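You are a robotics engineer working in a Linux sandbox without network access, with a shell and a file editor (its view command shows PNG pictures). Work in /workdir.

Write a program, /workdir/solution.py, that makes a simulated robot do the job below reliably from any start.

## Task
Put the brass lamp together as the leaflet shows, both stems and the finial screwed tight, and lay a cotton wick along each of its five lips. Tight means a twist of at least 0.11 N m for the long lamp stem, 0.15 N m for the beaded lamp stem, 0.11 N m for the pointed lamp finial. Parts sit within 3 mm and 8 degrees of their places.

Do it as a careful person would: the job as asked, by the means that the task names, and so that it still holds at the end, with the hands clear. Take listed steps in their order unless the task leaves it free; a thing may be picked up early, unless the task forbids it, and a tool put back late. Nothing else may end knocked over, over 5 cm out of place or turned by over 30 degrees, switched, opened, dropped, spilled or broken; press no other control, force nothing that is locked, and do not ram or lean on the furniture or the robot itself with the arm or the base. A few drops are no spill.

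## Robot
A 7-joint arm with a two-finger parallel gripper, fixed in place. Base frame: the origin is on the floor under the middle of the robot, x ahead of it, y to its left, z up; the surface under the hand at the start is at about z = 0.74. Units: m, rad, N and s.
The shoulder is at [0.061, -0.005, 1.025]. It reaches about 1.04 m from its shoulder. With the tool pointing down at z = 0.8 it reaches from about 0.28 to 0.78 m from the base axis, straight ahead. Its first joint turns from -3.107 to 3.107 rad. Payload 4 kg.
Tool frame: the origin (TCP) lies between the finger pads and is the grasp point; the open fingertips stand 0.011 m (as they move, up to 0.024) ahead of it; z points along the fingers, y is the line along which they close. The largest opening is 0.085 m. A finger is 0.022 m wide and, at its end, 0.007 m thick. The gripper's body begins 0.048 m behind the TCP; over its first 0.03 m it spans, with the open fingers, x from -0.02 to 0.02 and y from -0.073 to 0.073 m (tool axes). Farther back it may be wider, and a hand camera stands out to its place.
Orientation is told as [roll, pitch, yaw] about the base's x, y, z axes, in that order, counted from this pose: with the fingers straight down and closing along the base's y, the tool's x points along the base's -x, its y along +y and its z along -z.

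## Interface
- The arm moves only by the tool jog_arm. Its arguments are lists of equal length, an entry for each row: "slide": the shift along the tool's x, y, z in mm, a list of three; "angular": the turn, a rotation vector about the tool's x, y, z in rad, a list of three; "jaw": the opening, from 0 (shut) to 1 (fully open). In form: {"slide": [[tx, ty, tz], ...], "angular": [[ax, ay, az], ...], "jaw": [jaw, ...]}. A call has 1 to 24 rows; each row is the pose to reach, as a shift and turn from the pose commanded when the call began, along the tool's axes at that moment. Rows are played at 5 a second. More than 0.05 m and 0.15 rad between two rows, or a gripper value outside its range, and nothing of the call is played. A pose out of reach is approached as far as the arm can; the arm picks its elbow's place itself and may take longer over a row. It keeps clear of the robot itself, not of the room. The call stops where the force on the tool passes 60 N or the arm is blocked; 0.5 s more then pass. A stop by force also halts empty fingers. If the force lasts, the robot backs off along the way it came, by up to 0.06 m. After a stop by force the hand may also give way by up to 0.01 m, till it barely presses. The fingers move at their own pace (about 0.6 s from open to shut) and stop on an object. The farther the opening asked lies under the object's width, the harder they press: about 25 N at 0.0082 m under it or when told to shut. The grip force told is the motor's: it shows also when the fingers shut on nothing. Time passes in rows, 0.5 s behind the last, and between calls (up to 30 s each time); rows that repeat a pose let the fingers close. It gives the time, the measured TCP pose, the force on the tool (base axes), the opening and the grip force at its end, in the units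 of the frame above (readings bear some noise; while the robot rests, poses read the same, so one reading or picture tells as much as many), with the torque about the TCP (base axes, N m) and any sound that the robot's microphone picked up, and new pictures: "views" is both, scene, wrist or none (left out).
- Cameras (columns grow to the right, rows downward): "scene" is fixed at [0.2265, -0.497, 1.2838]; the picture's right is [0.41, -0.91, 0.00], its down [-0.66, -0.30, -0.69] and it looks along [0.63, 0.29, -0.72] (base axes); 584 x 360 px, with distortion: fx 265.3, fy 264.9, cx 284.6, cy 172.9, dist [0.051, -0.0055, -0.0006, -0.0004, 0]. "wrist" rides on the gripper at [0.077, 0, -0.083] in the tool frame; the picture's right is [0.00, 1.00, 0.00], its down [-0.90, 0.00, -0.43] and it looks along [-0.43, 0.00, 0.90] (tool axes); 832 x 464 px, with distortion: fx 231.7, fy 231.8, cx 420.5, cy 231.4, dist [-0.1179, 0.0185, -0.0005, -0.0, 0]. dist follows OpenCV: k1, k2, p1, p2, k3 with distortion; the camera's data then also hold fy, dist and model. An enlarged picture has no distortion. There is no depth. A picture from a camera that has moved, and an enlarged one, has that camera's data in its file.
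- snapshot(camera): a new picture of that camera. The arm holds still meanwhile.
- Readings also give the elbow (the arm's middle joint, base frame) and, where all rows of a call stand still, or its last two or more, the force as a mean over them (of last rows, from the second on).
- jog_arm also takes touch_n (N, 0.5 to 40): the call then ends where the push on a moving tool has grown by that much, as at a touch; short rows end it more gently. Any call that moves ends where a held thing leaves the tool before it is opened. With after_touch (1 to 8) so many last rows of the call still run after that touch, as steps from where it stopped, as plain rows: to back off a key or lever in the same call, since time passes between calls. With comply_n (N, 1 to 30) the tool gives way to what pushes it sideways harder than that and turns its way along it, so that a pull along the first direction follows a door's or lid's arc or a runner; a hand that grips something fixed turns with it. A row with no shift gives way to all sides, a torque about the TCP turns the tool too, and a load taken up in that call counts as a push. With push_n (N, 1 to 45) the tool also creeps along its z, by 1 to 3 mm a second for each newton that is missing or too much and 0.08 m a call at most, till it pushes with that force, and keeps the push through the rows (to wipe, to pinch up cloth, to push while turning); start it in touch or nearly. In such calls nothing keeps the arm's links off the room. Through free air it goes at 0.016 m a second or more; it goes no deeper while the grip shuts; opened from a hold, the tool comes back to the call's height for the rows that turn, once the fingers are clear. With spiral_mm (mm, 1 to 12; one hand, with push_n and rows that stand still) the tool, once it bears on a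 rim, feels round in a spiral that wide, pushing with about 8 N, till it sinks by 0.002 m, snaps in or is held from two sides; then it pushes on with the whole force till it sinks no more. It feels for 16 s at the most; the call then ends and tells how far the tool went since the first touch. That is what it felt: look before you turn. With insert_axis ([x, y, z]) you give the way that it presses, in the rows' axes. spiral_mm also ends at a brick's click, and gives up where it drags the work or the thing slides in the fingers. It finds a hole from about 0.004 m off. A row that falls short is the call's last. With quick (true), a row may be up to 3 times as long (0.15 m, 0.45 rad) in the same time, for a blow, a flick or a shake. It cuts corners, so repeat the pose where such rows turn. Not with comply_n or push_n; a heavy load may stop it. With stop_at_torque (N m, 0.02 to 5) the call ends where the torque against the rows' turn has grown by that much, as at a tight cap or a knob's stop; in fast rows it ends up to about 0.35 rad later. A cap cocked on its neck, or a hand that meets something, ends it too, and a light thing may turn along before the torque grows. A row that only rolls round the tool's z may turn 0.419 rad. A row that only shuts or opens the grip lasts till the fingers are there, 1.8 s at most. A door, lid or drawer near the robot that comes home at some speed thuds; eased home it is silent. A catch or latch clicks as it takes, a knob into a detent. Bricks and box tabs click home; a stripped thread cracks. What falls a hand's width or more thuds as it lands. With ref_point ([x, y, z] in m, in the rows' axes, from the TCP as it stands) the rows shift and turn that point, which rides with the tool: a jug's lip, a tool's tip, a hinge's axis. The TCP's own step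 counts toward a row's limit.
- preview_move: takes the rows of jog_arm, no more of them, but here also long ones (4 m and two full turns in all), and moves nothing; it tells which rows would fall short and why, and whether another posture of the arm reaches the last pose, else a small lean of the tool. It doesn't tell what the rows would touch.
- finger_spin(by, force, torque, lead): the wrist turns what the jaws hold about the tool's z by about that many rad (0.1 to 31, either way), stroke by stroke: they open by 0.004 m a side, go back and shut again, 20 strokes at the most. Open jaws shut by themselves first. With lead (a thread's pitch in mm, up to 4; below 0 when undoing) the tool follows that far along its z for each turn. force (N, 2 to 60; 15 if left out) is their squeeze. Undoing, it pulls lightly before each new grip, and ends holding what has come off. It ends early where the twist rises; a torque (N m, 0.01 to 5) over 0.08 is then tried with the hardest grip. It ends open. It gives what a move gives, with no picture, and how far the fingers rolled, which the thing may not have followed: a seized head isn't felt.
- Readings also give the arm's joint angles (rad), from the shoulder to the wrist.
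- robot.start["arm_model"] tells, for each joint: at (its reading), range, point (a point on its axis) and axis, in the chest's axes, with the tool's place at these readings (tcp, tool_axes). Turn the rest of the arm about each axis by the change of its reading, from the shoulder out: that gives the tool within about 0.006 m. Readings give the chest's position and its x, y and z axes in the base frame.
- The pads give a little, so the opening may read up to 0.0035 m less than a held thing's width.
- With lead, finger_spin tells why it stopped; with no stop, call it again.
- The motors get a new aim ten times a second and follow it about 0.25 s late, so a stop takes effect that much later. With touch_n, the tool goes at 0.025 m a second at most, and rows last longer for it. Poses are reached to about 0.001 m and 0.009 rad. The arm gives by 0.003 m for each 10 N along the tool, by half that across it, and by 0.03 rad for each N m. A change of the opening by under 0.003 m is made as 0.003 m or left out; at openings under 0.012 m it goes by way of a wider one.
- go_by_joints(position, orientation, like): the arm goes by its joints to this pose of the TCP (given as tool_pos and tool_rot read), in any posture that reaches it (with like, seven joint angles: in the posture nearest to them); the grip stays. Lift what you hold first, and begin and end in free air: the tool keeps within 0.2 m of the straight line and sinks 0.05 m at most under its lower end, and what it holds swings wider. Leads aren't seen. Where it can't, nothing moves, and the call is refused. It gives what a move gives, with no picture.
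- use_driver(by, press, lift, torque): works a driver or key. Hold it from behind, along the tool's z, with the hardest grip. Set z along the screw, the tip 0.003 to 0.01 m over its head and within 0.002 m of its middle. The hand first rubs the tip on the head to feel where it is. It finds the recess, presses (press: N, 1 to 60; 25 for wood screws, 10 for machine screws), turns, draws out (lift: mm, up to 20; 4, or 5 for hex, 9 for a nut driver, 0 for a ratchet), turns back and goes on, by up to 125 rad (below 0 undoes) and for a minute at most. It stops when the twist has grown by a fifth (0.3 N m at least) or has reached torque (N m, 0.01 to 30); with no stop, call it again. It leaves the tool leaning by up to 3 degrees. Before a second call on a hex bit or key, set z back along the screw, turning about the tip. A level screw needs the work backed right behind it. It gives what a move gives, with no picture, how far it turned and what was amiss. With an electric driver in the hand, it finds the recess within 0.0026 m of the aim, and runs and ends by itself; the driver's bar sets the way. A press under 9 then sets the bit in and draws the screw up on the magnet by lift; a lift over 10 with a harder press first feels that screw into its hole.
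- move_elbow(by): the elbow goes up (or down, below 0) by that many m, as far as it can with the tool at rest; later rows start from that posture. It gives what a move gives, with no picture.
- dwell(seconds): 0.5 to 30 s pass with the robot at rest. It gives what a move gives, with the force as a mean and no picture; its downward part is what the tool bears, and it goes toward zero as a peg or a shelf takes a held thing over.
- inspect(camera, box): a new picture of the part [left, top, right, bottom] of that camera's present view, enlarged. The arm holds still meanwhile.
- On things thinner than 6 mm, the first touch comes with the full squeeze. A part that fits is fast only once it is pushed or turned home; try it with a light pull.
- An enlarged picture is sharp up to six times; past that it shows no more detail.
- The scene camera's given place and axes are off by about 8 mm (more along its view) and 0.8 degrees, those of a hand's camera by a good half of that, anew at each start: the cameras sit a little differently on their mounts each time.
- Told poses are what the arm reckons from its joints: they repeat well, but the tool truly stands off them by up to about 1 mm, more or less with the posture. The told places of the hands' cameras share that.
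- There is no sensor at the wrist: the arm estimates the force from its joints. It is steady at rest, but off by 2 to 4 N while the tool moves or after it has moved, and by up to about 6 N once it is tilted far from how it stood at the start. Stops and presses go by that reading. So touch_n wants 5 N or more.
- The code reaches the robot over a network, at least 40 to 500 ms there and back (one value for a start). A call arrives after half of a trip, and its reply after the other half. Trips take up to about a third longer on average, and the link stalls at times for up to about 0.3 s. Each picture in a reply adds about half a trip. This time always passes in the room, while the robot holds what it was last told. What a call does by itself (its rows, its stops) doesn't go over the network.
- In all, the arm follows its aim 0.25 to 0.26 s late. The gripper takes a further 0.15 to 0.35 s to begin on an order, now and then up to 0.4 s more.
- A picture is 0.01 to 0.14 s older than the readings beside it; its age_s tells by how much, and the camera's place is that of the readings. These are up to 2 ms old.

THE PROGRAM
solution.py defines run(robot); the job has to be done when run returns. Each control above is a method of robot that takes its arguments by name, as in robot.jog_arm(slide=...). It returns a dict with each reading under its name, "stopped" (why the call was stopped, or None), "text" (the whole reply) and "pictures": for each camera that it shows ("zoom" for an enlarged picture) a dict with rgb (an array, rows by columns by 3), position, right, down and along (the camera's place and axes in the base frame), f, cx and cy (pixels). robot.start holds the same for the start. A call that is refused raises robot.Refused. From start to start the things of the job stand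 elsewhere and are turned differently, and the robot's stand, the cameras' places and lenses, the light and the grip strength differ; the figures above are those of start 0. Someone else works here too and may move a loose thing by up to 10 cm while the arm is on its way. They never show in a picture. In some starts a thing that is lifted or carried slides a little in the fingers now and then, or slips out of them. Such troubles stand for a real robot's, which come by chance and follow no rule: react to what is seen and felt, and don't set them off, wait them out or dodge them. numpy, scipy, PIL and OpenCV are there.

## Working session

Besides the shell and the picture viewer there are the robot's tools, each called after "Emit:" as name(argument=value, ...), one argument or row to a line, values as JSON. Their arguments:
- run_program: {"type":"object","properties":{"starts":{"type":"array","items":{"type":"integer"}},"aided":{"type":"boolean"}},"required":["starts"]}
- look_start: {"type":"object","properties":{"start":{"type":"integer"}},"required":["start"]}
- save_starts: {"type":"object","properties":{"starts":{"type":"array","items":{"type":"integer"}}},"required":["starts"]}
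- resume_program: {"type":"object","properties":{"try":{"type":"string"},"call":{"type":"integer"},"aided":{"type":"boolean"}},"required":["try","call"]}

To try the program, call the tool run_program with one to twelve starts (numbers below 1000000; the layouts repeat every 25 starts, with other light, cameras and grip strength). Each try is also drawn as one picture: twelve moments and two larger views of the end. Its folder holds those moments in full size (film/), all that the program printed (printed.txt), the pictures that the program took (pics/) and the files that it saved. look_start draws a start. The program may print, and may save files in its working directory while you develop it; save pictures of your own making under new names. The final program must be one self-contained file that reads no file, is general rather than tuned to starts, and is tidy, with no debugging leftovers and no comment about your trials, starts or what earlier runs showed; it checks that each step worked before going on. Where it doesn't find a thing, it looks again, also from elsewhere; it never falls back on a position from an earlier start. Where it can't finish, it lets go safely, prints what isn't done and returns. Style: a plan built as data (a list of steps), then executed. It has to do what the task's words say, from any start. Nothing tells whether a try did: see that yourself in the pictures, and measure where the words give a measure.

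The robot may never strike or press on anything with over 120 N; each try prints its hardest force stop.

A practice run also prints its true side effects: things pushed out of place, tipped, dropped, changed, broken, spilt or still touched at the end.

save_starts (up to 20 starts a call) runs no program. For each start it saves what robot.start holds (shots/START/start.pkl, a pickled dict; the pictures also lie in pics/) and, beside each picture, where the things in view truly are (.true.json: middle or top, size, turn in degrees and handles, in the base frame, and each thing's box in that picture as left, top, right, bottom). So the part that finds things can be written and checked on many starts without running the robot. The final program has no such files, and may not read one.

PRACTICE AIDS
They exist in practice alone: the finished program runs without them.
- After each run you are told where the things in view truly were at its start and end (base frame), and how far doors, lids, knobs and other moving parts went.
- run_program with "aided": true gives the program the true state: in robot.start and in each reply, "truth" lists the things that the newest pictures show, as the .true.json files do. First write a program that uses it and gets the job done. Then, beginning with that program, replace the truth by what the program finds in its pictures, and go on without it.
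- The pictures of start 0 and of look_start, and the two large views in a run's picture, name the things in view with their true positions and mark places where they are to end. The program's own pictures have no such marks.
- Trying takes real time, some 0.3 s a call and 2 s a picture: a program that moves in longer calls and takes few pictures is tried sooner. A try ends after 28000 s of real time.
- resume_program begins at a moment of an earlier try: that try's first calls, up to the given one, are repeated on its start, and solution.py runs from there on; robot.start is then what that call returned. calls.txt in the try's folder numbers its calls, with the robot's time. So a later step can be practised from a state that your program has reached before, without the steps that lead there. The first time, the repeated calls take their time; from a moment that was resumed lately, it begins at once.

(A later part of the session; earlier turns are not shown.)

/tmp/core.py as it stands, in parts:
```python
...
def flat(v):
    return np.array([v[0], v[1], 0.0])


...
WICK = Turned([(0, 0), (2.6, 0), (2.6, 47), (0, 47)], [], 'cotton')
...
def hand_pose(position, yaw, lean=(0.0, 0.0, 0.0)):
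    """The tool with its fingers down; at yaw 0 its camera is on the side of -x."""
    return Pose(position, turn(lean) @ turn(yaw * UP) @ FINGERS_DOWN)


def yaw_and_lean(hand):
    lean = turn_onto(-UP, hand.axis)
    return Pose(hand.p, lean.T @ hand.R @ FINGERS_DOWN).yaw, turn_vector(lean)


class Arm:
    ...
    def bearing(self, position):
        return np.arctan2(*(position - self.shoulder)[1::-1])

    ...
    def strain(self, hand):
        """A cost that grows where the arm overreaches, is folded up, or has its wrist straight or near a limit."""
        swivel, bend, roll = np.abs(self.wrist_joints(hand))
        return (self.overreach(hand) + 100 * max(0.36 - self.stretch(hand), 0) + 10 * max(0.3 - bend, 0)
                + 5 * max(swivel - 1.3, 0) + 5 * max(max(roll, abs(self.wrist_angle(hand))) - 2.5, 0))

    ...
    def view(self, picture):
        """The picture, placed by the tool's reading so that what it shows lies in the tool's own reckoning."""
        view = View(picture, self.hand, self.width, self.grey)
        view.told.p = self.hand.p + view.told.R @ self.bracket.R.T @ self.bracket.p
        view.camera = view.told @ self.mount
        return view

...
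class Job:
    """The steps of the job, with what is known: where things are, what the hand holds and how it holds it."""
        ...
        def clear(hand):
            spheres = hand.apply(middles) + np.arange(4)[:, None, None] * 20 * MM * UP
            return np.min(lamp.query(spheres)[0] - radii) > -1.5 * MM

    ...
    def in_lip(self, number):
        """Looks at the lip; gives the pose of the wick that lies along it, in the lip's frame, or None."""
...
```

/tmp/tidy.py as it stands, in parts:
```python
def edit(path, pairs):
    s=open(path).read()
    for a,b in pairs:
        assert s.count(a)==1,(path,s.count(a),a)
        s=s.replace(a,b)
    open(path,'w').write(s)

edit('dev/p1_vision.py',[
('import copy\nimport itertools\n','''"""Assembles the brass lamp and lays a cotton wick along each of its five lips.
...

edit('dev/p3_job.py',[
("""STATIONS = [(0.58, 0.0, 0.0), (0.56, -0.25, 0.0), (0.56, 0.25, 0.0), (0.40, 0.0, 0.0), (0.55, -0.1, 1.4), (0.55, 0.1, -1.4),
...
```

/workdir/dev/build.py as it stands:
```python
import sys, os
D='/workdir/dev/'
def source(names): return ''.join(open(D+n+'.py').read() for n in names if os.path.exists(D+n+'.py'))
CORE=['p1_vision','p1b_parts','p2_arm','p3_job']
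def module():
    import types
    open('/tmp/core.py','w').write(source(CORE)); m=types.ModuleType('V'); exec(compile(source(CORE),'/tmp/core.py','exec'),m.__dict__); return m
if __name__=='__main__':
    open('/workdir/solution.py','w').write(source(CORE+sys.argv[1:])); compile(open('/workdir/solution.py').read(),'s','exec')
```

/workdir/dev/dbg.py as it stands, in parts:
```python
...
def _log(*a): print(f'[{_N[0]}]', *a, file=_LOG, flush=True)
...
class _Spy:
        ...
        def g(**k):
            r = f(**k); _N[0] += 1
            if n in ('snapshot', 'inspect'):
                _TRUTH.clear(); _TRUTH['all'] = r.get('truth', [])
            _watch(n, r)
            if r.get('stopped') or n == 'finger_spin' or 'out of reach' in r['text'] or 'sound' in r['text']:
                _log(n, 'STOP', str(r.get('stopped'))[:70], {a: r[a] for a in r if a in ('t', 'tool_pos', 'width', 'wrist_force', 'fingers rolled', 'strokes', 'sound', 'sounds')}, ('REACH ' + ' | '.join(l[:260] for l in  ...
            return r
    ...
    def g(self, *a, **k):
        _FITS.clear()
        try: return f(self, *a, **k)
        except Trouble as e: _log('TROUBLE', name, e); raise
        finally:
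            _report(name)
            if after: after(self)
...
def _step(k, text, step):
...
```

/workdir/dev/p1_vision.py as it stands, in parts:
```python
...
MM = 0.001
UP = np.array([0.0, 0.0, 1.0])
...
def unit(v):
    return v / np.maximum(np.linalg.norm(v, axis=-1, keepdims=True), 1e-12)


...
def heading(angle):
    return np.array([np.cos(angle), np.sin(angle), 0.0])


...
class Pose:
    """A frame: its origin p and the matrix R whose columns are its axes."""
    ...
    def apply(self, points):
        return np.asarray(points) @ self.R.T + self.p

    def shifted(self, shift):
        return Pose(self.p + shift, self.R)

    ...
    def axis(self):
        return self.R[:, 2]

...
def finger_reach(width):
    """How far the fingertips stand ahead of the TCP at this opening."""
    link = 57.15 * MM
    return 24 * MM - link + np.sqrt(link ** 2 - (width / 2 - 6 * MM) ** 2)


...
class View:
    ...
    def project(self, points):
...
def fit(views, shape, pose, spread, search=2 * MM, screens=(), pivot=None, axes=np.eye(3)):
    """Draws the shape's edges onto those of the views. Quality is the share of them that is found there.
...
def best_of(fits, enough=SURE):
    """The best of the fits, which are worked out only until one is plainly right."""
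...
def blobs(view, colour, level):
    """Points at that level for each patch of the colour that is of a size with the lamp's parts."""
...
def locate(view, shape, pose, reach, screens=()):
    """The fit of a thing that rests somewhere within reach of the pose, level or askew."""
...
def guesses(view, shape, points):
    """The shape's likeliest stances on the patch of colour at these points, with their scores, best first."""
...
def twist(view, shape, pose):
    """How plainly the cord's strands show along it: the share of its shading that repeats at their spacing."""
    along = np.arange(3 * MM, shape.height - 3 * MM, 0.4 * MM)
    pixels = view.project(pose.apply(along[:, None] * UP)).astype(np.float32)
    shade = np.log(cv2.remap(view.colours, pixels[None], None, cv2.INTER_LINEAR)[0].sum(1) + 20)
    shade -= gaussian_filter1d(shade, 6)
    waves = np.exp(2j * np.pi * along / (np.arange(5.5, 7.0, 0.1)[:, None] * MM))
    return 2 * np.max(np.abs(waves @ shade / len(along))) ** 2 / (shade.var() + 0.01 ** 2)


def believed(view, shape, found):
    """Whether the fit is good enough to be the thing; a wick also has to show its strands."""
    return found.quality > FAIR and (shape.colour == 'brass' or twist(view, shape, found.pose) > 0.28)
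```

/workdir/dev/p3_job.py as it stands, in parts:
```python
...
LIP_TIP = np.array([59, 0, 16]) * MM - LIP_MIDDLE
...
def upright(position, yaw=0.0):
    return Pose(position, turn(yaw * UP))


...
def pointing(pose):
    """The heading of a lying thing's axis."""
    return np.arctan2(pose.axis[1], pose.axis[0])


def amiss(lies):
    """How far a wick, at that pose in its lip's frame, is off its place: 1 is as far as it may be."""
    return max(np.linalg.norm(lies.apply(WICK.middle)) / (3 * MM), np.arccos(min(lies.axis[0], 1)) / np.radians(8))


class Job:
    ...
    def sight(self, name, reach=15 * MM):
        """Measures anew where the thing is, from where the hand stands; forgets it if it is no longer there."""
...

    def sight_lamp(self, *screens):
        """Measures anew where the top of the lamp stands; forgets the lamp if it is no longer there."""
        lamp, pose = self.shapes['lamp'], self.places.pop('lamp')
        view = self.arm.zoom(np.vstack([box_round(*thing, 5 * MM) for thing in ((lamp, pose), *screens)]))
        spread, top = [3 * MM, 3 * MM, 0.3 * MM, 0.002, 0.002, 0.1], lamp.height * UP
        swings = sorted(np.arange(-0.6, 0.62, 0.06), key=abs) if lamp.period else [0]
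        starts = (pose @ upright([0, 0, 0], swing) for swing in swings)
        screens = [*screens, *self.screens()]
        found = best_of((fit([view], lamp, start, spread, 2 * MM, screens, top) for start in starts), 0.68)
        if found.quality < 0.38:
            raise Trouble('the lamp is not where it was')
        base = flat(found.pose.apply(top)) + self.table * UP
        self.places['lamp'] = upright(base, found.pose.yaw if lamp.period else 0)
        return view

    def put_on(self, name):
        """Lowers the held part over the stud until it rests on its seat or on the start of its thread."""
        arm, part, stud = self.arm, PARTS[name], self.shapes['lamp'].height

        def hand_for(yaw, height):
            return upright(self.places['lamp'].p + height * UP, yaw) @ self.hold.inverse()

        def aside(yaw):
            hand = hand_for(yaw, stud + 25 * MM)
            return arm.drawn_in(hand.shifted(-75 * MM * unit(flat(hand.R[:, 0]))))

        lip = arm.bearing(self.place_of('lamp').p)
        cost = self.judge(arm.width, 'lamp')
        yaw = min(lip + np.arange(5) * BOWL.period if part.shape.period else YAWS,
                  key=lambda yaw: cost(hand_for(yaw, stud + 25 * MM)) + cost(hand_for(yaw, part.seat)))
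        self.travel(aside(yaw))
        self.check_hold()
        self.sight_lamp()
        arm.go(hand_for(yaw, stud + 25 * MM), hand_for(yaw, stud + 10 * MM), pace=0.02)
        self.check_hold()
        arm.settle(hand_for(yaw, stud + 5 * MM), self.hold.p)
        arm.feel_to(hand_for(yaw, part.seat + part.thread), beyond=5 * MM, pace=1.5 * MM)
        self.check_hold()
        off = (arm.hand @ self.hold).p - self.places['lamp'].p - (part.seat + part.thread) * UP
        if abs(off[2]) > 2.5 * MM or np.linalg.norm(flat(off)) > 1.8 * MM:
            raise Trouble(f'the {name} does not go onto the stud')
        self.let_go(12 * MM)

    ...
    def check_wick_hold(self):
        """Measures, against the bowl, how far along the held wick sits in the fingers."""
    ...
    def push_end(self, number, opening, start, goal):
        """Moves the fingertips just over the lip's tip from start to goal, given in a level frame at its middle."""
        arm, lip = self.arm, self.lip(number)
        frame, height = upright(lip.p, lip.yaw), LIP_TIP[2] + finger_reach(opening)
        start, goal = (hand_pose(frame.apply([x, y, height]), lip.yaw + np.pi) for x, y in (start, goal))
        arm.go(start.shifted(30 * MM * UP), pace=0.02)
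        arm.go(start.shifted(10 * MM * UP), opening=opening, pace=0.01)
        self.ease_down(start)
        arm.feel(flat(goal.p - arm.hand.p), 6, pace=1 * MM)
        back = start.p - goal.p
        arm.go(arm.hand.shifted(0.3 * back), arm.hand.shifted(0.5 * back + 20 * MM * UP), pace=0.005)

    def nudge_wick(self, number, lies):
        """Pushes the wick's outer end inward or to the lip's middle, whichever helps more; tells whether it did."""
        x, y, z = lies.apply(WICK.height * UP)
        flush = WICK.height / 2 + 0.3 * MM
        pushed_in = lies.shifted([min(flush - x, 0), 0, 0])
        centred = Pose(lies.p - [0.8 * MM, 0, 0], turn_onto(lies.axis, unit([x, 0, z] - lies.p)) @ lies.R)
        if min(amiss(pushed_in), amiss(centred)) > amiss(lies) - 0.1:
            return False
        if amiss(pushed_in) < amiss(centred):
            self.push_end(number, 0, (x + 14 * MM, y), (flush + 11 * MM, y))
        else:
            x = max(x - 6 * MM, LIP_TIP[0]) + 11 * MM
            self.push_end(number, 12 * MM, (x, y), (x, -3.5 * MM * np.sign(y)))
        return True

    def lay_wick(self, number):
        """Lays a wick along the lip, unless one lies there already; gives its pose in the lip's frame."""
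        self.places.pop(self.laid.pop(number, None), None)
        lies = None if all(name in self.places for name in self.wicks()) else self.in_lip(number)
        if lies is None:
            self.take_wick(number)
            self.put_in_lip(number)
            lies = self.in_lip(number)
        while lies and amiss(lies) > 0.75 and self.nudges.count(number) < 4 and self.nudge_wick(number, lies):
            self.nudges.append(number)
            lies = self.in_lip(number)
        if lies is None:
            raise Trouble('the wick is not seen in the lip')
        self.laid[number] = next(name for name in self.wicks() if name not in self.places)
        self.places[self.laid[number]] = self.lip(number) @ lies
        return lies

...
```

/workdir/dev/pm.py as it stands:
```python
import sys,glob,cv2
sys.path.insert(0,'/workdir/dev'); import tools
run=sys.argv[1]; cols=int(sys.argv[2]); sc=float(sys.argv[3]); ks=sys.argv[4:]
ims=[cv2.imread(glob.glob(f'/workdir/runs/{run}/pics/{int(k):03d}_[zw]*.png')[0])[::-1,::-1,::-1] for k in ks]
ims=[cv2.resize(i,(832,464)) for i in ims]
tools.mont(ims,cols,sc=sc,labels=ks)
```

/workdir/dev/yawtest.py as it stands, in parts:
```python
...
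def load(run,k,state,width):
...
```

```bash
cd /workdir; cat > /tmp/e.py <<'E'
exec(open('/tmp/tidy.py').read().split("edit('dev/p1_vision.py'")[0])
edit('dev/p1_vision.py',[
('''    """How plainly the cord's strands show along it: the share of its shading that repeats at their spacing."""
    along = np.arange(3 * MM, shape.height - 3 * MM, 0.4 * MM)
    pixels = view.project(pose.apply(along[:, None] * UP)).astype(np.float32)
    shade = np.log(cv2.remap(view.colours, pixels[None], None, cv2.INTER_LINEAR)[0].sum(1) + 20)
    shade -= gaussian_filter1d(shade, 6)
    waves = np.exp(2j * np.pi * along / (np.arange(5.5, 7.0, 0.1)[:, None] * MM))
    return 2 * np.max(np.abs(waves @ shade / len(along))) ** 2 / (shade.var() + 0.01 ** 2)
''','''    """How plainly the cord's strands show: the share of the shading on its back and flanks that repeats with them."""
    along = np.arange(3 * MM, shape.height - 3 * MM, 0.4 * MM)
    across = np.outer([-0.85, 0, 0.85], shape.radius * unit(np.cross(pose.axis, view.camera.p - pose.p)))
    pixels = view.project(pose.apply(along[:, None] * UP) + across[:, None]).astype(np.float32)
    shade = np.log(cv2.remap(view.colours, pixels, None, cv2.INTER_LINEAR).sum(2) + 20)
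    shade -= gaussian_filter1d(shade, 6)
    waves = np.exp(2j * np.pi * along[:, None] / (np.arange(5.5, 7.0, 0.1) * MM))
    shares = 2 * np.abs(shade @ waves / len(along)) ** 2 / (shade.var(1, keepdims=True) + 0.01 ** 2)
    return shares.mean(0).max()
'''),
])
edit('dev/p3_job.py',[
('''    def sight_lamp(self, *screens):
        """Measures anew where the top of the lamp stands; forgets the lamp if it is no longer there."""
''','''    def sight_lamp(self, *screens, lips_show=True):
        """Measures anew where the top of the lamp stands; forgets the lamp if it is no longer there.

        The bowl's turn is measured only where the fingers leave its lips in sight."""
'''),
('''        spread, top = [3 * MM, 3 * MM, 0.3 * MM, 0.002, 0.002, 0.1], lamp.height * UP
        swings = sorted(np.arange(-0.6, 0.62, 0.06), key=abs) if lamp.period else [0]
        starts = (pose @ upright([0, 0, 0], swing) for swing in swings)
        screens = [*screens, *self.screens()]
        found = best_of((fit([view], lamp, start, spread, 2 * MM, screens, top) for start in starts), 0.68)
''','''        spread, top = [3 * MM, 3 * MM, 0.3 * MM, 0.002, 0.002, 0.1 * lips_show], lamp.height * UP

        def fitted(swing):
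            start = pose @ upright([0, 0, 0], swing)
            return fit([view], lamp, start, spread, 2 * MM, [*screens, *self.screens()], top)

        found = fitted(0)
        if lamp.period and lips_show and found.quality < 0.68:
            turned = best_of(map(fitted, sorted(np.arange(-0.57, 0.6, 0.06), key=abs)), 0.68)
            found = turned if turned.quality > found.quality + 0.03 else found
'''),
('''pace=0.02)
        self.sight_lamp()
        self.check_wick_hold()
''','''pace=0.02)
        self.sight_lamp(lips_show=False)
        self.check_wick_hold()
'''),
])
E
python3 /tmp/e.py && python3 dev/build.py && cat > /tmp/s.py <<'E'
import sys,pickle,itertools; sys.path.insert(0,'/workdir/dev')
import yawtest,tools,numpy as np,cv2
V=yawtest.V; MM=V.MM; UP=V.UP
run='051_start14'; state='/workdir/runs/052_start14/state9.pkl'
v,lamp,pose=yawtest.load(run,495,state,0.06)
f=V.best_of((V.fit([v],lamp,pose@V.upright([0,0,0],sw),[3*MM,3*MM,0.3*MM,0.002,0.002,0.1],2*MM,[],lamp.height*UP) for sw in sorted(np.arange(-0.6,0.62,0.06),key=abs)),0.72)
pose=V.upright(f.pose.p,f.pose.yaw); print(f.quality,pose.p)
ims=[]
for k in (488,498,508,519,522,533,536,540,547):
    wide,_,_=yawtest.load(run,k,state,0.085); wide.distance=wide.camera.p[2]-0.74
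    B=list(V.blobs(wide,'cotton',0.755))+[p for p in V.blobs(wide,'cotton',0.955) if np.linalg.norm(p.mean(0)[:2]-pose.p[:2])<0.062]
    j=k+1
    import glob
    while glob.glob(f'/workdir/runs/{run}/pics/{j}_zoom.png') and B:
        z,_,_=yawtest.load(run,j,state,0.085)
        for pts in B:
            if np.linalg.norm(z.project(pts.mean(0))-z.size/2)>60: continue
            z.distance=z.camera.p[2]-pts[0,2]
            s,p=V.guesses(z,V.WICK,pts)[0]; g=V.locate(z,V.WICK,p,4*MM)
            if V.believed(z,V.WICK,g):
                m=g.pose.apply(V.WICK.middle)-pose.p; print(k,j,'q %.2f tw %.2f'%(g.quality,V.twist(z,V.WICK,g.pose)),'r %.1f az %.0f z %.1f'%(np.hypot(*m[:2])*1e3,np.degrees(np.arctan2(m[1],m[0])),m[2]*1e3-200),'axis az %.0f slope %.2f'%(np.degrees(V.pointing(g.pose)),g.pose.axis[2]))
        j+=1
E
python3 /tmp/s.py; cat dev/mislay.py
```

```text
0.194588 [ 0.688 -0.098  0.739]
488 489 q 0.70 tw 0.67 r 41.1 az 75 z 16.5 axis az 81 slope 0.35
488 490 q 0.66 tw 0.76 r 34.2 az 155 z 3.5 axis az 153 slope 0.07
488 491 q 0.75 tw 0.81 r 34.2 az -150 z 6.8 axis az 33 slope -0.01
488 491 q 0.56 tw 0.63 r 35.2 az -142 z 17.4 axis az 44 slope -0.10
498 505 q 0.67 tw 0.83 r 38.1 az -54 z 4.7 axis az 116 slope -0.13
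522 529 q 0.70 tw 0.80 r 38.7 az 149 z 16.9 axis az 151 slope 0.29
522 530 q 0.53 tw 0.47 r 44.2 az -56 z -2.4 axis az 117 slope -0.01
547 548 q 0.71 tw 0.73 r 39.9 az 71 z 3.6 axis az 77 slope 0.09
547 549 q 0.66 tw 0.77 r 34.4 az 155 z 3.6 axis az 154 slope 0.06
_OFFS = {2: (6.0, 0, 0), 3: (-4.0, 0, 0), 1: (3.0, 3.0, 0.15), 4: (-3.0, -2.0, -0.15), 0: (-3.0, 0, 0)}
_over0 = Job.over_lip
def _over(self, number, hold):
    a, b, c = _OFFS[number]; h = _over0(self, number, hold).shifted(flat(self.lip(number).R @ [a, b, 0]) * MM)
    return Pose(h.p, turn(c * UP) @ h.R)
Job.over_lip = _over
def _mis(job, number):
    job.take_wick(number); job.put_in_lip(number); lies = job.in_lip(number)
    for k in range(2):
        if lies is None: break
        _log('SHIFT'); job.shift_wick(number, lies); lies = job.in_lip(number)
    name = next(name for name in job.wicks() if name not in job.places); job.laid[name] = number
PLAN = [(t, _step(8 + k, t, _mis), a) for k, (t, s, a) in enumerate(PLAN)] + [('all', lambda job: [job.in_lip(n) for n in range(5)], ())]
ATTEMPTS = 3
```

```bash
cd /workdir; python3 dev/build.py; grep -c "DEBUG" solution.py; awk 'length>120' solution.py | wc -l; cp solution.py dev/final_v7.py
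```

```text
0
0
```

Emit:
run_program(
  starts=[22,23,24,37,38,39,40,41,42,46],
)

```text
start 22: the program ran to its end; ended at 1077 s after 395 calls; force stops 0; side effects: none; picture: runs/053_start22/film.png
truly, at the start (base frame, m): lamp foot middle [0.687, 0.044, 0.765], turned 103.0 degrees; lamp ring middle [0.577, 0.344, 0.752], turned 91.0 degrees; round drip dish middle [0.591, -0.152, 0.757], turned 101.0 degrees; star oil bowl middle [0.715, -0.125, 0.761], turned -90.0 degrees; cotton wick middle [0.563, -0.253, 0.76], turned -90.0 degrees; cotton wick middle [0.609, -0.253, 0.76], turned -90.0 degrees; long lamp stem middle [0.698, 0.235, 0.79], turned 91.0 degrees; beaded lamp stem middle [0.697, 0.345, 0.798], turned 91.0 degrees; pointed lamp finial middle [0.578, 0.234, 0.777], turned 91.0 degrees; wick board middle [0.655, -0.175, 0.749], turned -90.0 degrees
truly, at the end (base frame, m): lamp foot middle [0.687, 0.044, 0.765], turned 102.0 degrees; lamp ring middle [0.688, 0.043, 0.858], turned 56.0 degrees; round drip dish middle [0.687, 0.044, 0.931], turned 122.0 degrees; star oil bowl middle [0.692, 0.045, 0.953], turned -86.0 degrees; cotton wick middle [0.727, 0.046, 0.952], turned 4.0 degrees; cotton wick middle [0.657, 0.017, 0.952], turned 39.0 degrees; cotton wick middle [0.701, 0.007, 0.952], turned -69.0 degrees; long lamp stem middle [0.687, 0.044, 0.828], turned 73.0 degrees; beaded lamp stem middle [0.687, 0.044, 0.92], turned 50.0 degrees; pointed lamp finial middle [0.687, 0.044, 0.999], turned -137.0 degrees

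start 23: the program ran to its end; ended at 1207 s after 437 calls; force stops 0; side effects: none; picture: runs/053_start23/film.png
truly, at the start (base frame, m): lamp foot middle [0.63, -0.05, 0.765], turned 16.0 degrees; lamp ring middle [0.569, 0.251, 0.752], turned 91.0 degrees; round drip dish middle [0.557, -0.273, 0.757], turned -93.0 degrees; star oil bowl middle [0.68, -0.263, 0.761], turned -12.0 degrees; long lamp stem middle [0.691, 0.143, 0.79], turned 91.0 degrees; beaded lamp stem middle [0.689, 0.253, 0.798], turned 91.0 degrees; pointed lamp finial middle [0.571, 0.141, 0.777], turned 91.0 degrees
truly, at the end (base frame, m): lamp foot middle [0.63, -0.051, 0.765], turned 16.0 degrees; lamp ring middle [0.631, -0.051, 0.858], turned 39.0 degrees; round drip dish middle [0.631, -0.051, 0.931], turned -69.0 degrees; star oil bowl middle [0.627, -0.048, 0.953], turned 48.0 degrees; cotton wick middle [0.639, -0.09, 0.952], turned -77.0 degrees; cotton wick middle [0.646, -0.013, 0.952], turned 65.0 degrees; cotton wick middle [0.67, -0.055, 0.952], turned 175.0 degrees; cotton wick middle [0.601, -0.024, 0.952], turned -42.0 degrees; cotton wick middle [0.597, -0.072, 0.952], turned 29.0 degrees; long lamp stem middle [0.63, -0.051, 0.828], turned 151.0 degrees; beaded lamp stem middle [0.63, -0.051, 0.92], turned 26.0 degrees; pointed lamp finial middle [0.63, -0.051, 0.999], turned -141.0 degrees
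lay a wick along lip 3: stopped in row 5: the held thing left the tool; the commanded pose is now the measured one

start 24: the program ran to its end; ended at 1075 s after 409 calls; force stops 0; side effects: none; picture: runs/053_start24/film.png
truly, at the start (base frame, m): lamp foot middle [0.556, 0.054, 0.765], turned -13.0 degrees; lamp ring middle [0.561, 0.346, 0.752], turned 84.0 degrees; round drip dish middle [0.467, -0.146, 0.755], turned 77.0 degrees; star oil bowl middle [0.632, -0.125, 0.761], turned 33.0 degrees; cotton wick middle [0.513, -0.253, 0.76], turned -90.0 degrees; cotton wick middle [0.559, -0.253, 0.76], turned -90.0 degrees; cotton wick middle [0.605, -0.253, 0.76], turned -90.0 degrees; cotton wick middle [0.651, -0.253, 0.76], turned -90.0 degrees; cotton wick middle [0.697, -0.253, 0.76], turned -90.0 degrees; long lamp stem middle [0.67, 0.225, 0.79], turned 84.0 degrees; beaded lamp stem middle [0.68, 0.335, 0.798], turned 84.0 degrees; pointed lamp finial middle [0.55, 0.237, 0.777], turned 84.0 degrees; lamp stem tray middle [0.615, 0.286, 0.746], turned -96.0 degrees
truly, at the end (base frame, m): lamp foot middle [0.557, 0.053, 0.765], turned -13.0 degrees; lamp ring middle [0.557, 0.053, 0.858], turned 56.0 degrees; round drip dish middle [0.557, 0.053, 0.931], turned 77.0 degrees; star oil bowl middle [0.552, 0.055, 0.953], turned 59.0 degrees; cotton wick middle [0.572, 0.015, 0.952], turned -66.0 degrees; cotton wick middle [0.564, 0.091, 0.952], turned 76.0 degrees; cotton wick middle [0.527, 0.027, 0.952], turned 42.0 degrees; cotton wick middle [0.522, 0.074, 0.952], turned 149.0 degrees; cotton wick middle [0.597, 0.057, 0.952], turned 5.0 degrees; long lamp stem middle [0.557, 0.053, 0.828], turned -43.0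 degrees; beaded lamp stem middle [0.557, 0.053, 0.92], turned -94.0 degrees; pointed lamp finial middle [0.557, 0.054, 0.999], turned -151.0 degrees

start 37: the program ran to its end; ended at 1059 s after 398 calls; force stops 0; side effects: none; picture: runs/053_start37/film.png
truly, at the start (base frame, m): lamp foot middle [0.594, 0.005, 0.765], turned -92.0 degrees; lamp ring middle [0.523, 0.273, 0.752], turned 92.0 degrees; round drip dish middle [0.469, -0.195, 0.755], turned 3.0 degrees; star oil bowl middle [0.665, -0.175, 0.761], turned -90.0 degrees; cotton wick middle [0.513, -0.303, 0.76], turned -90.0 degrees; cotton wick middle [0.559, -0.303, 0.76], turned -90.0 degrees; cotton wick middle [0.605, -0.303, 0.76], turned -90.0 degrees; cotton wick middle [0.651, -0.303, 0.76], turned -90.0 degrees; cotton wick middle [0.697, -0.303, 0.76], turned -90.0 degrees; long lamp stem middle [0.646, 0.166, 0.79], turned 92.0 degrees; beaded lamp stem middle [0.643, 0.276, 0.798], turned 92.0 degrees; pointed lamp finial middle [0.526, 0.163, 0.777], turned 92.0 degrees; wick board middle [0.605, -0.225, 0.749], turned -90.0 degrees; lamp stem tray middle [0.585, 0.219, 0.746], turned -88.0 degrees; lamp leaflet middle [0.87, 0.0, 0.873], turned -90.0 degrees
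truly, at the end (base frame, m): lamp foot middle [0.594, 0.005, 0.765], turned -92.0 degrees; lamp ring middle [0.594, 0.005, 0.858], turned 42.0 degrees; round drip dish middle [0.593, 0.005, 0.931], turned 0.0 degrees; star oil bowl middle [0.596, 0.009, 0.953], turned -20.0 degrees; cotton wick middle [0.606, -0.033, 0.952], turned -74.0 degrees; cotton wick middle [0.607, 0.043, 0.952], turned 70.0 degrees; cotton wick middle [0.561, -0.018, 0.952], turned 34.0 degrees; cotton wick middle [0.563, 0.029, 0.952], turned 143.0 degrees; cotton wick middle [0.635, 0.003, 0.952], turned -2.0 degrees; long lamp stem middle [0.594, 0.005, 0.828], turned 82.0 degrees; beaded lamp stem middle [0.594, 0.005, 0.92], turned 51.0 degrees; pointed lamp finial middle [0.594, 0.005, 0.999], turned -137.0 degrees

start 38: the program ran to its end; ended at 1156 s after 423 calls; force stops 0; side effects: none; picture: runs/053_start38/film.png
truly, at the start (base frame, m): lamp foot middle [0.582, 0.157, 0.765], turned -81.0 degrees; lamp ring middle [0.553, 0.443, 0.752], turned 82.0 degrees; round drip dish middle [0.509, -0.028, 0.757], turned -57.0 degrees; star oil bowl middle [0.698, -0.04, 0.761], turned -95.0 degrees; cotton wick middle [0.513, -0.153, 0.76], turned -90.0 degrees; cotton wick middle [0.559, -0.153, 0.76], turned -90.0 degrees; cotton wick middle [0.605, -0.153, 0.76], turned -90.0 degrees; cotton wick middle [0.651, -0.153, 0.76], turned -90.0 degrees; cotton wick middle [0.697, -0.153, 0.76], turned -90.0 degrees; long lamp stem middle [0.656, 0.317, 0.79], turned 82.0 degrees; beaded lamp stem middle [0.672, 0.426, 0.798], turned 82.0 degrees; pointed lamp finial middle [0.537, 0.334, 0.777], turned 82.0 degrees; wick board middle [0.605,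 -0.075, 0.749], turned -90.0 degrees; lamp stem tray middle [0.605, 0.38, 0.746], turned -98.0 degrees
truly, at the end (base frame, m): lamp foot middle [0.583, 0.157, 0.765], turned -81.0 degrees; lamp ring middle [0.582, 0.157, 0.858], turned -46.0 degrees; round drip dish middle [0.582, 0.157, 0.931], turned -29.0 degrees; star oil bowl middle [0.582, 0.162, 0.953], turned -2.0 degrees; cotton wick middle [0.62, 0.167, 0.952], turned 16.0 degrees; cotton wick middle [0.603, 0.125, 0.952], turned 124.0 degrees; cotton wick middle [0.583, 0.196, 0.952], turned 87.0 degrees; cotton wick middle [0.559, 0.127, 0.952], turned 53.0 degrees; cotton wick middle [0.545, 0.17, 0.952], turned 160.0 degrees; long lamp stem middle [0.583, 0.157, 0.828], turned 72.0 degrees; beaded lamp stem middle [0.583, 0.157, 0.92], turned 50.0 degrees; pointed lamp finial middle [0.583, 0.157, 0.999], turned -149.0 degrees
slide the ring on: stopped in row 4: the held thing left the tool; the commanded pose is now the measured one

start 39: the program ran to its end; ended at 1146 s after 431 calls; force stops 0; side effects: none; picture: runs/053_start39/film.png
truly, at the start (base frame, m): lamp foot middle [0.687, -0.099, 0.765], turned -166.0 degrees; lamp ring middle [0.578, 0.186, 0.752], turned 92.0 degrees; round drip dish middle [0.541, -0.313, 0.757], turned 71.0 degrees; star oil bowl middle [0.734, -0.272, 0.761], turned -167.0 degrees; long lamp stem middle [0.701, 0.081, 0.79], turned 92.0 degrees; beaded lamp stem middle [0.697, 0.191, 0.798], turned 92.0 degrees; pointed lamp finial middle [0.581, 0.076, 0.777], turned 92.0 degrees; wick board middle [0.655, -0.325, 0.749], turned -90.0 degrees
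truly, at the end (base frame, m): lamp foot middle [0.687, -0.099, 0.765], turned -166.0 degrees; lamp ring middle [0.687, -0.099, 0.858], turned 32.0 degrees; round drip dish middle [0.686, -0.099, 0.931], turned 41.0 degrees; star oil bowl middle [0.687, -0.103, 0.953], turned -171.0 degrees; cotton wick middle [0.727, -0.104, 0.952], turned -10.0 degrees; cotton wick middle [0.694, -0.138, 0.952], turned -80.0 degrees; cotton wick middle [0.705, -0.065, 0.952], turned -115.0 degrees; cotton wick middle [0.658, -0.071, 0.952], turned -45.0 degrees; cotton wick middle [0.651, -0.117, 0.952], turned 24.0 degrees; long lamp stem middle [0.687, -0.099, 0.828], turned 82.0 degrees; beaded lamp stem middle [0.687, -0.099, 0.92], turned 44.0 degrees; pointed lamp finial middle [0.687, -0.099, 0.999], turned -140.0 degrees; lamp leaflet middle [0.92, -0.1, 0.873], turned -90.0 degrees; lamp stem tray middle [0.639, 0.133, 0.746], turned -88.0 degrees; wick board middle [0.655, -0.325, 0.749], turned -90.0 degrees
lay a wick along lip 5: a pose is out of reach
lay a wick along lip 5: a pose is out of reach
lay a wick along lip 5: a pose is out of reach
lay a wick along lip 5: a pose is out of reach
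lay a wick along lip 5: a pose is out of reach
lay a wick along lip 5: a pose is out of reach
lay a wick along lip 5: a pose is out of reach
lay a wick along lip 5: a pose is out of reach
lay a wick along lip 5: a pose is out of reach
lay a wick along lip 5: a pose is out of reach
Not done: lay a wick along lip 5; see that every wick lies in its place

start 40: the program ran to its end; ended at 1163 s after 419 calls; force stops 0; side effects: none; picture: runs/053_start40/film.png
truly, at the start (base frame, m): lamp foot middle [0.655, 0.049, 0.765], turned -88.0 degrees; lamp ring middle [0.601, 0.333, 0.752], turned 85.0 degrees; round drip dish middle [0.515, -0.153, 0.755], turned 126.0 degrees; star oil bowl middle [0.715, -0.125, 0.761], turned -90.0 degrees; cotton wick middle [0.563, -0.253, 0.76], turned -90.0 degrees; cotton wick middle [0.609, -0.253, 0.76], turned -90.0 degrees; cotton wick middle [0.655, -0.253, 0.76], turned -90.0 degrees; cotton wick middle [0.701, -0.253, 0.76], turned -90.0 degrees; cotton wick middle [0.747, -0.253, 0.76], turned -90.0 degrees; long lamp stem middle [0.712, 0.214, 0.79], turned 85.0 degrees; beaded lamp stem middle [0.721, 0.323, 0.798], turned 85.0 degrees; pointed lamp finial middle [0.592, 0.224, 0.777], turned 85.0 degrees; lamp stem tray middle [0.657, 0.273, 0.746], turned -95.0 degrees
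truly, at the end (base frame, m): lamp foot middle [0.655, 0.049, 0.765], turned -88.0 degrees; lamp ring middle [0.655, 0.049, 0.858], turned 142.0 degrees; round drip dish middle [0.655, 0.049, 0.931], turned -168.0 degrees; star oil bowl middle [0.657, 0.053, 0.953], turned -18.0 degrees; cotton wick middle [0.695, 0.049, 0.952], turned 0.0 degrees; cotton wick middle [0.624, 0.026, 0.952], turned 35.0 degrees; cotton wick middle [0.623, 0.072, 0.952], turned 144.0 degrees; cotton wick middle [0.668, 0.011, 0.952], turned 107.0 degrees; long lamp stem middle [0.655, 0.049, 0.828], turned 136.0 degrees; beaded lamp stem middle [0.655, 0.049, 0.92], turned 52.0 degrees; pointed lamp finial middle [0.655, 0.049, 0.999], turned -146.0 degrees
slide the ring on: the ring has slid in the fingers

start 41: the program ran to its end; ended at 1039 s after 380 calls; force stops 0; side effects: none; picture: runs/053_start41/film.png
truly, at the start (base frame, m): lamp foot middle [0.634, 0.049, 0.765], turned -100.0 degrees; lamp ring middle [0.609, 0.335, 0.752], turned 85.0 degrees; round drip dish middle [0.527, -0.148, 0.757], turned 34.0 degrees; star oil bowl middle [0.723, -0.125, 0.761], turned -94.0 degrees; cotton wick middle [0.563, -0.253, 0.76], turned -90.0 degrees; cotton wick middle [0.609, -0.253, 0.76], turned -90.0 degrees; cotton wick middle [0.655, -0.253, 0.76], turned -90.0 degrees; cotton wick middle [0.701, -0.253, 0.76], turned -90.0 degrees; cotton wick middle [0.747, -0.253, 0.76], turned -90.0 degrees; long lamp stem middle [0.719, 0.215, 0.79], turned 85.0 degrees; beaded lamp stem middle [0.728, 0.325, 0.798], turned 85.0 degrees; pointed lamp finial middle [0.599, 0.225, 0.777], turned 85.0 degrees; folded red t-shirt middle [0.462,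 -0.669, 0.771], turned -89.0 degrees; folded teal t-shirt middle [0.465, -0.664, 0.75], turned -91.0 degrees; wick board middle [0.655, -0.175, 0.749], turned -90.0 degrees
truly, at the end (base frame, m): lamp foot middle [0.634, 0.049, 0.765], turned -100.0 degrees; lamp ring middle [0.634, 0.049, 0.858], turned 55.0 degrees; round drip dish middle [0.635, 0.049, 0.931], turned 68.0 degrees; star oil bowl middle [0.64, 0.049, 0.953], turned -87.0 degrees; cotton wick middle [0.674, 0.053, 0.952], turned 4.0 degrees; cotton wick middle [0.65, 0.013, 0.952], turned -69.0 degrees; cotton wick middle [0.643, 0.087, 0.952], turned 76.0 degrees; cotton wick middle [0.602, 0.07, 0.952], turned 147.0 degrees; cotton wick middle [0.603, 0.024, 0.952], turned 39.0 degrees; long lamp stem middle [0.634, 0.049, 0.828], turned 66.0 degrees; beaded lamp stem middle [0.634, 0.049, 0.92], turned 50.0 degrees; pointed lamp finial middle [0.634, 0.049, 0.999], turned -141.0 degrees

start 42: the program ran to its end; ended at 1076 s after 407 calls; force stops 0; side effects: none; picture: runs/053_start42/film.png
truly, at the start (base frame, m): lamp foot middle [0.544, -0.037, 0.765], turned 91.0 degrees; lamp ring middle [0.518, 0.221, 0.752], turned 96.0 degrees; round drip dish middle [0.53, -0.225, 0.757], turned 90.0 degrees; star oil bowl middle [0.665, -0.244, 0.761], turned 78.0 degrees; cotton wick middle [0.513, -0.353, 0.76], turned -90.0 degrees; cotton wick middle [0.559, -0.353, 0.76], turned -90.0 degrees; cotton wick middle [0.605, -0.353, 0.76], turned -90.0 degrees; cotton wick middle [0.651, -0.353, 0.76], turned -90.0 degrees; long lamp stem middle [0.648, 0.124, 0.79], turned 96.0 degrees; beaded lamp stem middle [0.637, 0.233, 0.798], turned 96.0 degrees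; pointed lamp finial middle [0.529, 0.112, 0.777], turned 96.0 degrees; lamp stem tray middle [0.583, 0.173, 0.746], turned -84.0 degrees
truly, at the end (base frame, m): lamp foot middle [0.545, -0.037, 0.765], turned 91.0 degrees; lamp ring middle [0.545, -0.037, 0.858], turned 45.0 degrees; round drip dish middle [0.545, -0.037, 0.931], turned 113.0 degrees; star oil bowl middle [0.541, -0.04, 0.953], turned 123.0 degrees; cotton wick middle [0.585, -0.04, 0.952], turned -3.0 degrees; cotton wick middle [0.554, -0.076, 0.952], turned -75.0 degrees; cotton wick middle [0.559, 0.001, 0.952], turned 69.0 degrees; cotton wick middle [0.514, -0.012, 0.952], turned -38.0 degrees; cotton wick middle [0.511, -0.059, 0.952], turned 32.0 degrees; long lamp stem middle [0.545, -0.037, 0.828], turned 77.0 degrees; beaded lamp stem middle [0.545, -0.037, 0.92], turned 56.0 degrees; pointed lamp finial middle [0.545, -0.037, 0.999], turned -119.0 degrees

start 46: the program ran to its end; ended at 1118 s after 440 calls; force stops 0; side effects: none; picture: runs/053_start46/film.png
truly, at the start (base frame, m): lamp foot middle [0.598, 0.012, 0.765], turned 83.0 degrees; lamp ring middle [0.592, 0.287, 0.752], turned 85.0 degrees; round drip dish middle [0.531, -0.198, 0.757], turned -38.0 degrees; star oil bowl middle [0.689, -0.2, 0.761], turned -3.0 degrees; cotton wick middle [0.563, -0.303, 0.76], turned -90.0 degrees; cotton wick middle [0.609, -0.303, 0.76], turned -90.0 degrees; cotton wick middle [0.655, -0.303, 0.76], turned -90.0 degrees; cotton wick middle [0.701, -0.303, 0.76], turned -90.0 degrees; long lamp stem middle [0.702, 0.167, 0.79], turned 85.0 degrees; beaded lamp stem middle [0.712, 0.276, 0.798], turned 85.0 degrees; pointed lamp finial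 middle [0.582, 0.178, 0.777], turned 85.0 degrees; lamp stem tray middle [0.647, 0.227, 0.746], turned -95.0 degrees; blue napkin middle [0.642, 0.469, 0.754], its own corners [[0.664, 0.5, 0.741], [0.717, 0.448, 0.742], [0.69, 0.417, 0.749], [0.55, 0.552, 0.741]], 33% lying open
truly, at the end (base frame, m): lamp foot middle [0.598, 0.012, 0.765], turned 82.0 degrees; lamp ring middle [0.599, 0.012, 0.858], turned 44.0 degrees; round drip dish middle [0.598, 0.012, 0.931], turned 88.0 degrees; star oil bowl middle [0.595, 0.015, 0.953], turned 55.0 degrees; cotton wick middle [0.613, -0.024, 0.952], turned -70.0 degrees; cotton wick middle [0.61, 0.051, 0.952], turned 73.0 degrees; cotton wick middle [0.567, -0.012, 0.952], turned 38.0 degrees; cotton wick middle [0.566, 0.036, 0.952], turned -34.0 degrees; cotton wick middle [0.639, 0.014, 0.952], turned 2.0 degrees; long lamp stem middle [0.598, 0.012, 0.828], turned 144.0 degrees; beaded lamp stem middle [0.598, 0.012, 0.92], turned -67.0 degrees; pointed lamp finial middle [0.598, 0.012, 0.999], turned -144.0 degrees
screw the beaded stem on: stopped in row 6: the held thing left the tool; the commanded pose is now the measured one
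screw the beaded stem on: the beaded stem is not where it was
slide the dish on: stopped in row 9: the held thing left the tool; the commanded pose is now the measured one
```

```bash
cd /workdir; tail -62 runs/053_start39/calls.txt | awk '{printf "%s:%s:%s ", $1,$2,$4}'; echo; ls runs/053_start39/pics | grep png | tail -12 | tr '\n' ' '; python3 - <<'E'
import glob,re,subprocess,json
ks=sorted(int(re.match(r'(\d+)',f.split('/')[-1])[1]) for f in glob.glob('/workdir/runs/053_start39/pics/*_zoom.png'))
for k in ks[-28:]:
    j=json.load(open(glob.glob(f'/workdir/runs/053_start39/pics/{k:03d}_zoom.json')[0])); print(k,[round(x,3) for x in j['position']],[round(x,2) for x in j['along']])
subprocess.run(['python3','dev/pm.py','053_start39','3','0.55']+[str(k) for k in ks[-26:-20]+ks[-3:]])
E
```

```text
370:1020.8:jog_arm 371:1022.2:jog_arm 372:1022.3:inspect 373:1029.8:jog_arm 374:1029.9:inspect 375:1030.2:inspect 376:1031.7:jog_arm 377:1033.1:jog_arm 378:1034.9:jog_arm 379:1036.7:jog_arm 380:1038.5:jog_arm 381:1040.4:jog_arm 382:1043.0:jog_arm 383:1043.1:inspect 384:1047.4:inspect 385:1049.0:jog_arm 386:1051.6:jog_arm 387:1053.6:jog_arm 388:1053.7:inspect 389:1058.1:inspect 390:1060.2:jog_arm 391:1063.0:jog_arm 392:1065.0:jog_arm 393:1065.1:inspect 394:1069.2:inspect 395:1070.8:jog_arm 396:1073.3:jog_arm 397:1075.4:jog_arm 398:1075.5:inspect 399:1079.5:inspect 400:1081.1:jog_arm 401:1083.9:jog_arm 402:1085.9:jog_arm 403:1086.0:inspect 404:1089.9:inspect 405:1091.6:jog_arm 406:1094.4:jog_arm 407:1096.4:jog_arm 408:1096.5:inspect 409:1100.7:inspect 410:1102.2:jog_arm 411:1105.0:jog_arm 412:1107.0:jog_arm 413:1107.2:inspect 414:1111.3:inspect 415:1113.0:jog_arm 416:1115.8:jog_arm 417:1117.8:jog_arm 418:1117.9:inspect 419:1121.9:inspect 420:1123.4:jog_arm 421:1126.2:jog_arm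 422:1128.2:jog_arm 423:1128.3:inspect 424:1132.1:inspect 425:1133.7:jog_arm 426:1136.3:jog_arm 427:1138.3:jog_arm 428:1138.4:inspect 429:1142.0:inspect 430:1143.6:jog_arm 431:1146.4:jog_arm 
444_zoom.png 445_zoom.png 449_zoom.png 450_zoom.png 454_zoom.png 455_zoom.png 459_zoom.png 460_zoom.png 465_zoom.png 466_zoom.png 470_zoom.png 471_zoom.png 389 [0.705, -0.205, 1.076] [-0.06, 0.37, -0.93]
396 [0.677, -0.207, 1.149] [-0.07, 0.42, -0.9]
397 [0.677, -0.207, 1.15] [-0.07, 0.42, -0.9]
399 [0.512, -0.491, 0.909] [-0.0, 0.51, -0.86]
401 [0.566, -0.491, 0.876] [-0.01, 0.57, -0.82]
412 [0.755, -0.159, 1.155] [-0.37, 0.06, -0.93]
414 [0.794, -0.117, 1.077] [-0.37, 0.06, -0.93]
415 [0.794, -0.117, 1.077] [-0.37, 0.06, -0.93]
423 [0.745, -0.11, 1.15] [-0.42, 0.07, -0.9]
424 [0.745, -0.11, 1.15] [-0.42, 0.07, -0.9]
428 [0.744, -0.109, 1.15] [-0.42, 0.07, -0.9]
429 [0.744, -0.109, 1.15] [-0.42, 0.07, -0.9]
433 [0.745, -0.11, 1.15] [-0.43, 0.07, -0.9]
434 [0.745, -0.11, 1.15] [-0.43, 0.07, -0.9]
439 [0.745, -0.109, 1.15] [-0.43, 0.07, -0.9]
440 [0.745, -0.109, 1.15] [-0.43, 0.07, -0.9]
444 [0.744, -0.109, 1.15] [-0.43, 0.07, -0.9]
445 [0.744, -0.109, 1.149] [-0.43, 0.07, -0.9]
449 [0.745, -0.109, 1.149] [-0.43, 0.07, -0.9]
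450 [0.745, -0.109, 1.149] [-0.43, 0.07, -0.9]
454 [0.746, -0.108, 1.15] [-0.43, 0.06, -0.9]
455 [0.746, -0.108, 1.15] [-0.43, 0.06, -0.9]
459 [0.745, -0.109, 1.149] [-0.42, 0.07, -0.9]
460 [0.745, -0.109, 1.149] [-0.42, 0.07, -0.9]
465 [0.745, -0.109, 1.15] [-0.42, 0.07, -0.9]
466 [0.745, -0.109, 1.15] [-0.42, 0.07, -0.9]
470 [0.744, -0.109, 1.149] [-0.42, 0.07, -0.9]
471 [0.744, -0.109, 1.149] [-0.42, 0.07, -0.9]
```

View /tmp/a.png

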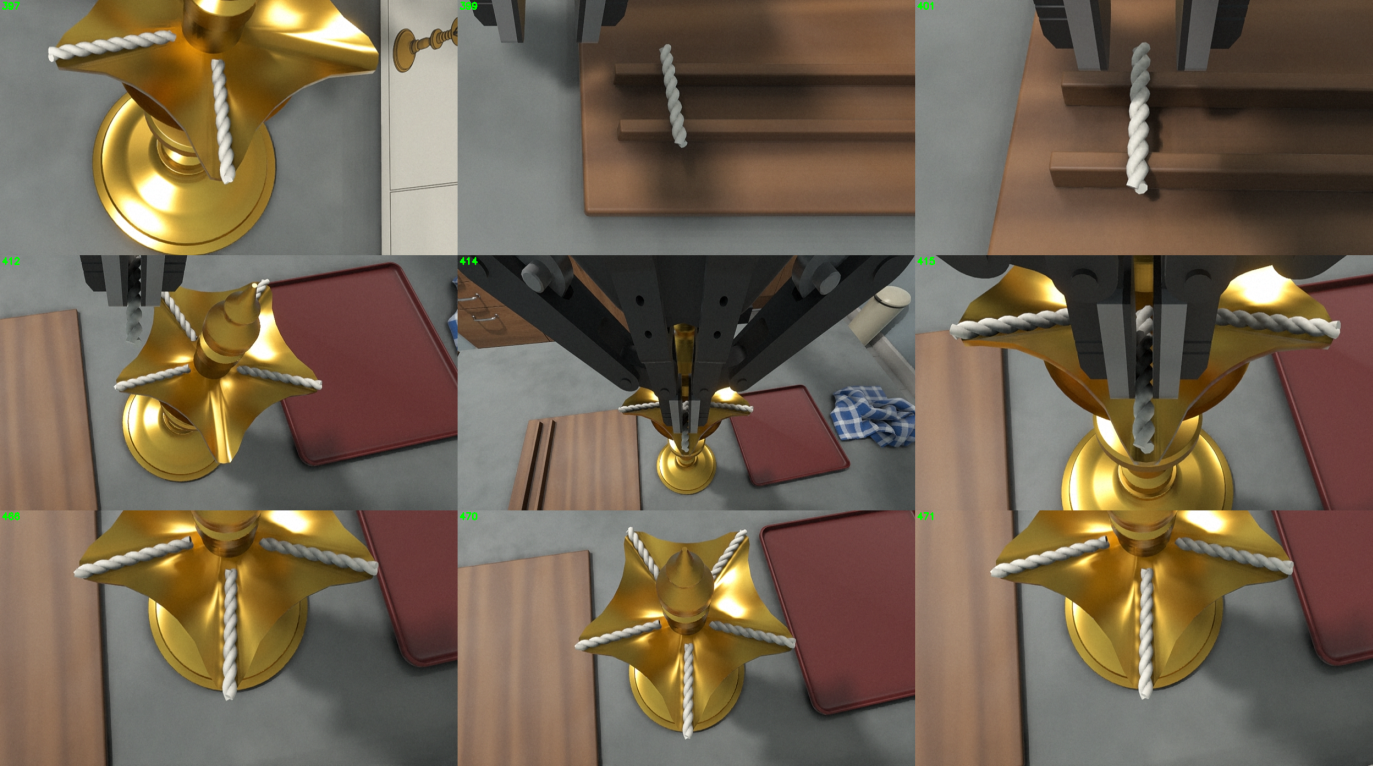

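```bash
cd /workdir; cat > /tmp/e.py <<'E'
exec(open('/tmp/tidy.py').read().split("edit('dev/p1_vision.py'")[0])
edit('dev/p3_job.py',[
('''        """Moves the fingertips just over the lip's tip from start to goal, given in a level frame at its middle."""
        arm, lip = self.arm, self.lip(number)
        frame, height = upright(lip.p, lip.yaw), LIP_TIP[2] + finger_reach(opening)
        start, goal = (hand_pose(frame.apply([x, y, height]), lip.yaw + np.pi) for x, y in (start, goal))
''','''        """Moves the fingertips' inner edge from start to goal (level frame at the lip), just over the lip's tip."""
        arm, lip = self.arm, self.lip(number)
        outward = np.cross(heading(arm.bearing(lip.p)), UP)

        def hand(place, lean):
            edge = hand_pose(upright(lip.p, lip.yaw).apply([*place, LIP_TIP[2]]), lip.yaw + np.pi, lean * outward)
            return edge @ Pose([11 * MM, 0, -finger_reach(opening)])

        lean = min(np.arange(20) * 0.02, key=lambda lean: lean + arm.strain(hand(start, lean).shifted(30 * MM * UP)))
        start, goal = hand(start, lean), hand(goal, lean)
'''),
('''        if amiss(pushed_in) < amiss(centred):
            self.push_end(number, 0, (x + 14 * MM, y), (flush + 11 * MM, y))
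        else:
            x = max(x - 6 * MM, LIP_TIP[0]) + 11 * MM
''','''        self.nudges.append(number)
        if amiss(pushed_in) < amiss(centred):
            self.push_end(number, 0, (x + 3 * MM, y), (flush, y))
        else:
            x = max(x - 6 * MM, LIP_TIP[0])
'''),
('''self.nudge_wick(number, lies):
            self.nudges.append(number)
''','''self.nudge_wick(number, lies):
'''),
])
E
python3 /tmp/e.py; cat dev/shifttest.py; cat dev/mkresume.py | cut -c1-400; python3 dev/mkresume.py 052_start14 8
```

```text
def _st(job):
    for n in range(5): job.in_lip(n)
    for n, side in zip((2, 3, 1, 4, 0), (1, -1, 1, -1, 1)):
        lies = job.in_lip(n)
        for rep in range(2):
            if lies is None: break
            y = lies.apply(WICK.height * UP)[1]; x = LIP_TIP[0] + 11 * MM
            _log('SHIFT away', n, side); job.push_end(n, 12 * MM, (x, y), (x, side * (3.1 + 3.0) * MM)); lies = job.in_lip(n)
            if lies is None: break
            _log('SHIFT back', n); job.nudge_wick(n, lies); lies = job.in_lip(n); side = -side
    _log('OTHERS')
    for n in range(5): job.in_lip(n)
PLAN = [('c', _step(20, 'c', _st), ())]
ATTEMPTS = 1
import sys, pickle, base64, zlib
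run, k = sys.argv[1], int(sys.argv[2])
st = pickle.load(open(f'/workdir/runs/{run}/state{k}.pkl', 'rb')); st['start']['pictures'].pop('scene', None)
w = st['start']['pictures']['wrist']; w['rgb'] = w['rgb'][::8, ::8].repeat(8, 0).repeat(8, 1)
print('call', st['call'])
open('/workdir/dev/resume.py', 'w').write(f'''
import base64 as _b64, zlib as _zl
_ST = _pickle.loads(_zl.decompress(_b64.b64decode({base64.b64encode(zlib.compress(pickle.dumps(st)))!r})))
PLAN = PLAN[{k}:]; _N[0] = _ST['call']; _init0 = Job.__init__
def _init(self, robot):
    now = robot.start; robot.start = _ST['start']; _init0(self, robot); a = self.arm
    a.note(now if 'tool_pos' in now else robot.dwell(seconds=0.5)); a.aim, a.opening = a.hand, min(a.width, FULL_OPENING); a.mount = Pose(*_ST['mount']); self.table = _ST['table']; self.back = _ST['back']; self.laid = _ST.get('laid', {{}})
    self.shapes = {{k: Stack([(globals()[s], Pose(p, R)) for s, p, R in v]) if isinstance(v, list) else globals()[v] for k, v in _ST['shapes'].items()}}
    self.places = {{k: Pose(*v) for k, v in _ST['places'].items()}}
Job.__init__ = _init
''')
call 238
```

```bash
cd /workdir; python3 dev/mkresume.py 052_start14 10; cat > dev/fartest.py <<'E'
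_over0 = Job.over_lip
def _over(self, number, hold):
    return _over0(self, number, hold).shifted(flat(self.lip(number).R @ [4.0, 0, 0]) * MM)
Job.over_lip = _over
_pe0 = Job.push_end
def _pe(self, number, opening, start, goal):
    _log('PUSH', number, opening, np.array(start) * 1000, np.array(goal) * 1000); _pe0(self, number, opening, start, goal); _log('   lean', yaw_and_lean(self.arm.hand)[1])
Job.push_end = _pe
def _st(job):
    for n, side in zip((1, 4, 0), (1, -1, 1)):
        lies = job.in_lip(n)
        for rep in range(2):
            if lies is None: break
            y = lies.apply(WICK.height * UP)[1]; x = LIP_TIP[0]
            _log('SHIFT away', n, side); job.push_end(n, 12 * MM, (x, y), (x, side * (3.1 + 3.0) * MM)); lies = job.in_lip(n)
            if lies is None: break
            _log('SHIFT back', n); job.nudge_wick(n, lies); lies = job.in_lip(n); side = -side
    job.nudges.clear()
PLAN = PLAN[:-1] + [('c', _step(20, 'c', _st), ())] + PLAN[-1:]
ATTEMPTS = 3
E
python3 dev/build.py dbg resume fartest
```

```text
call 301
```

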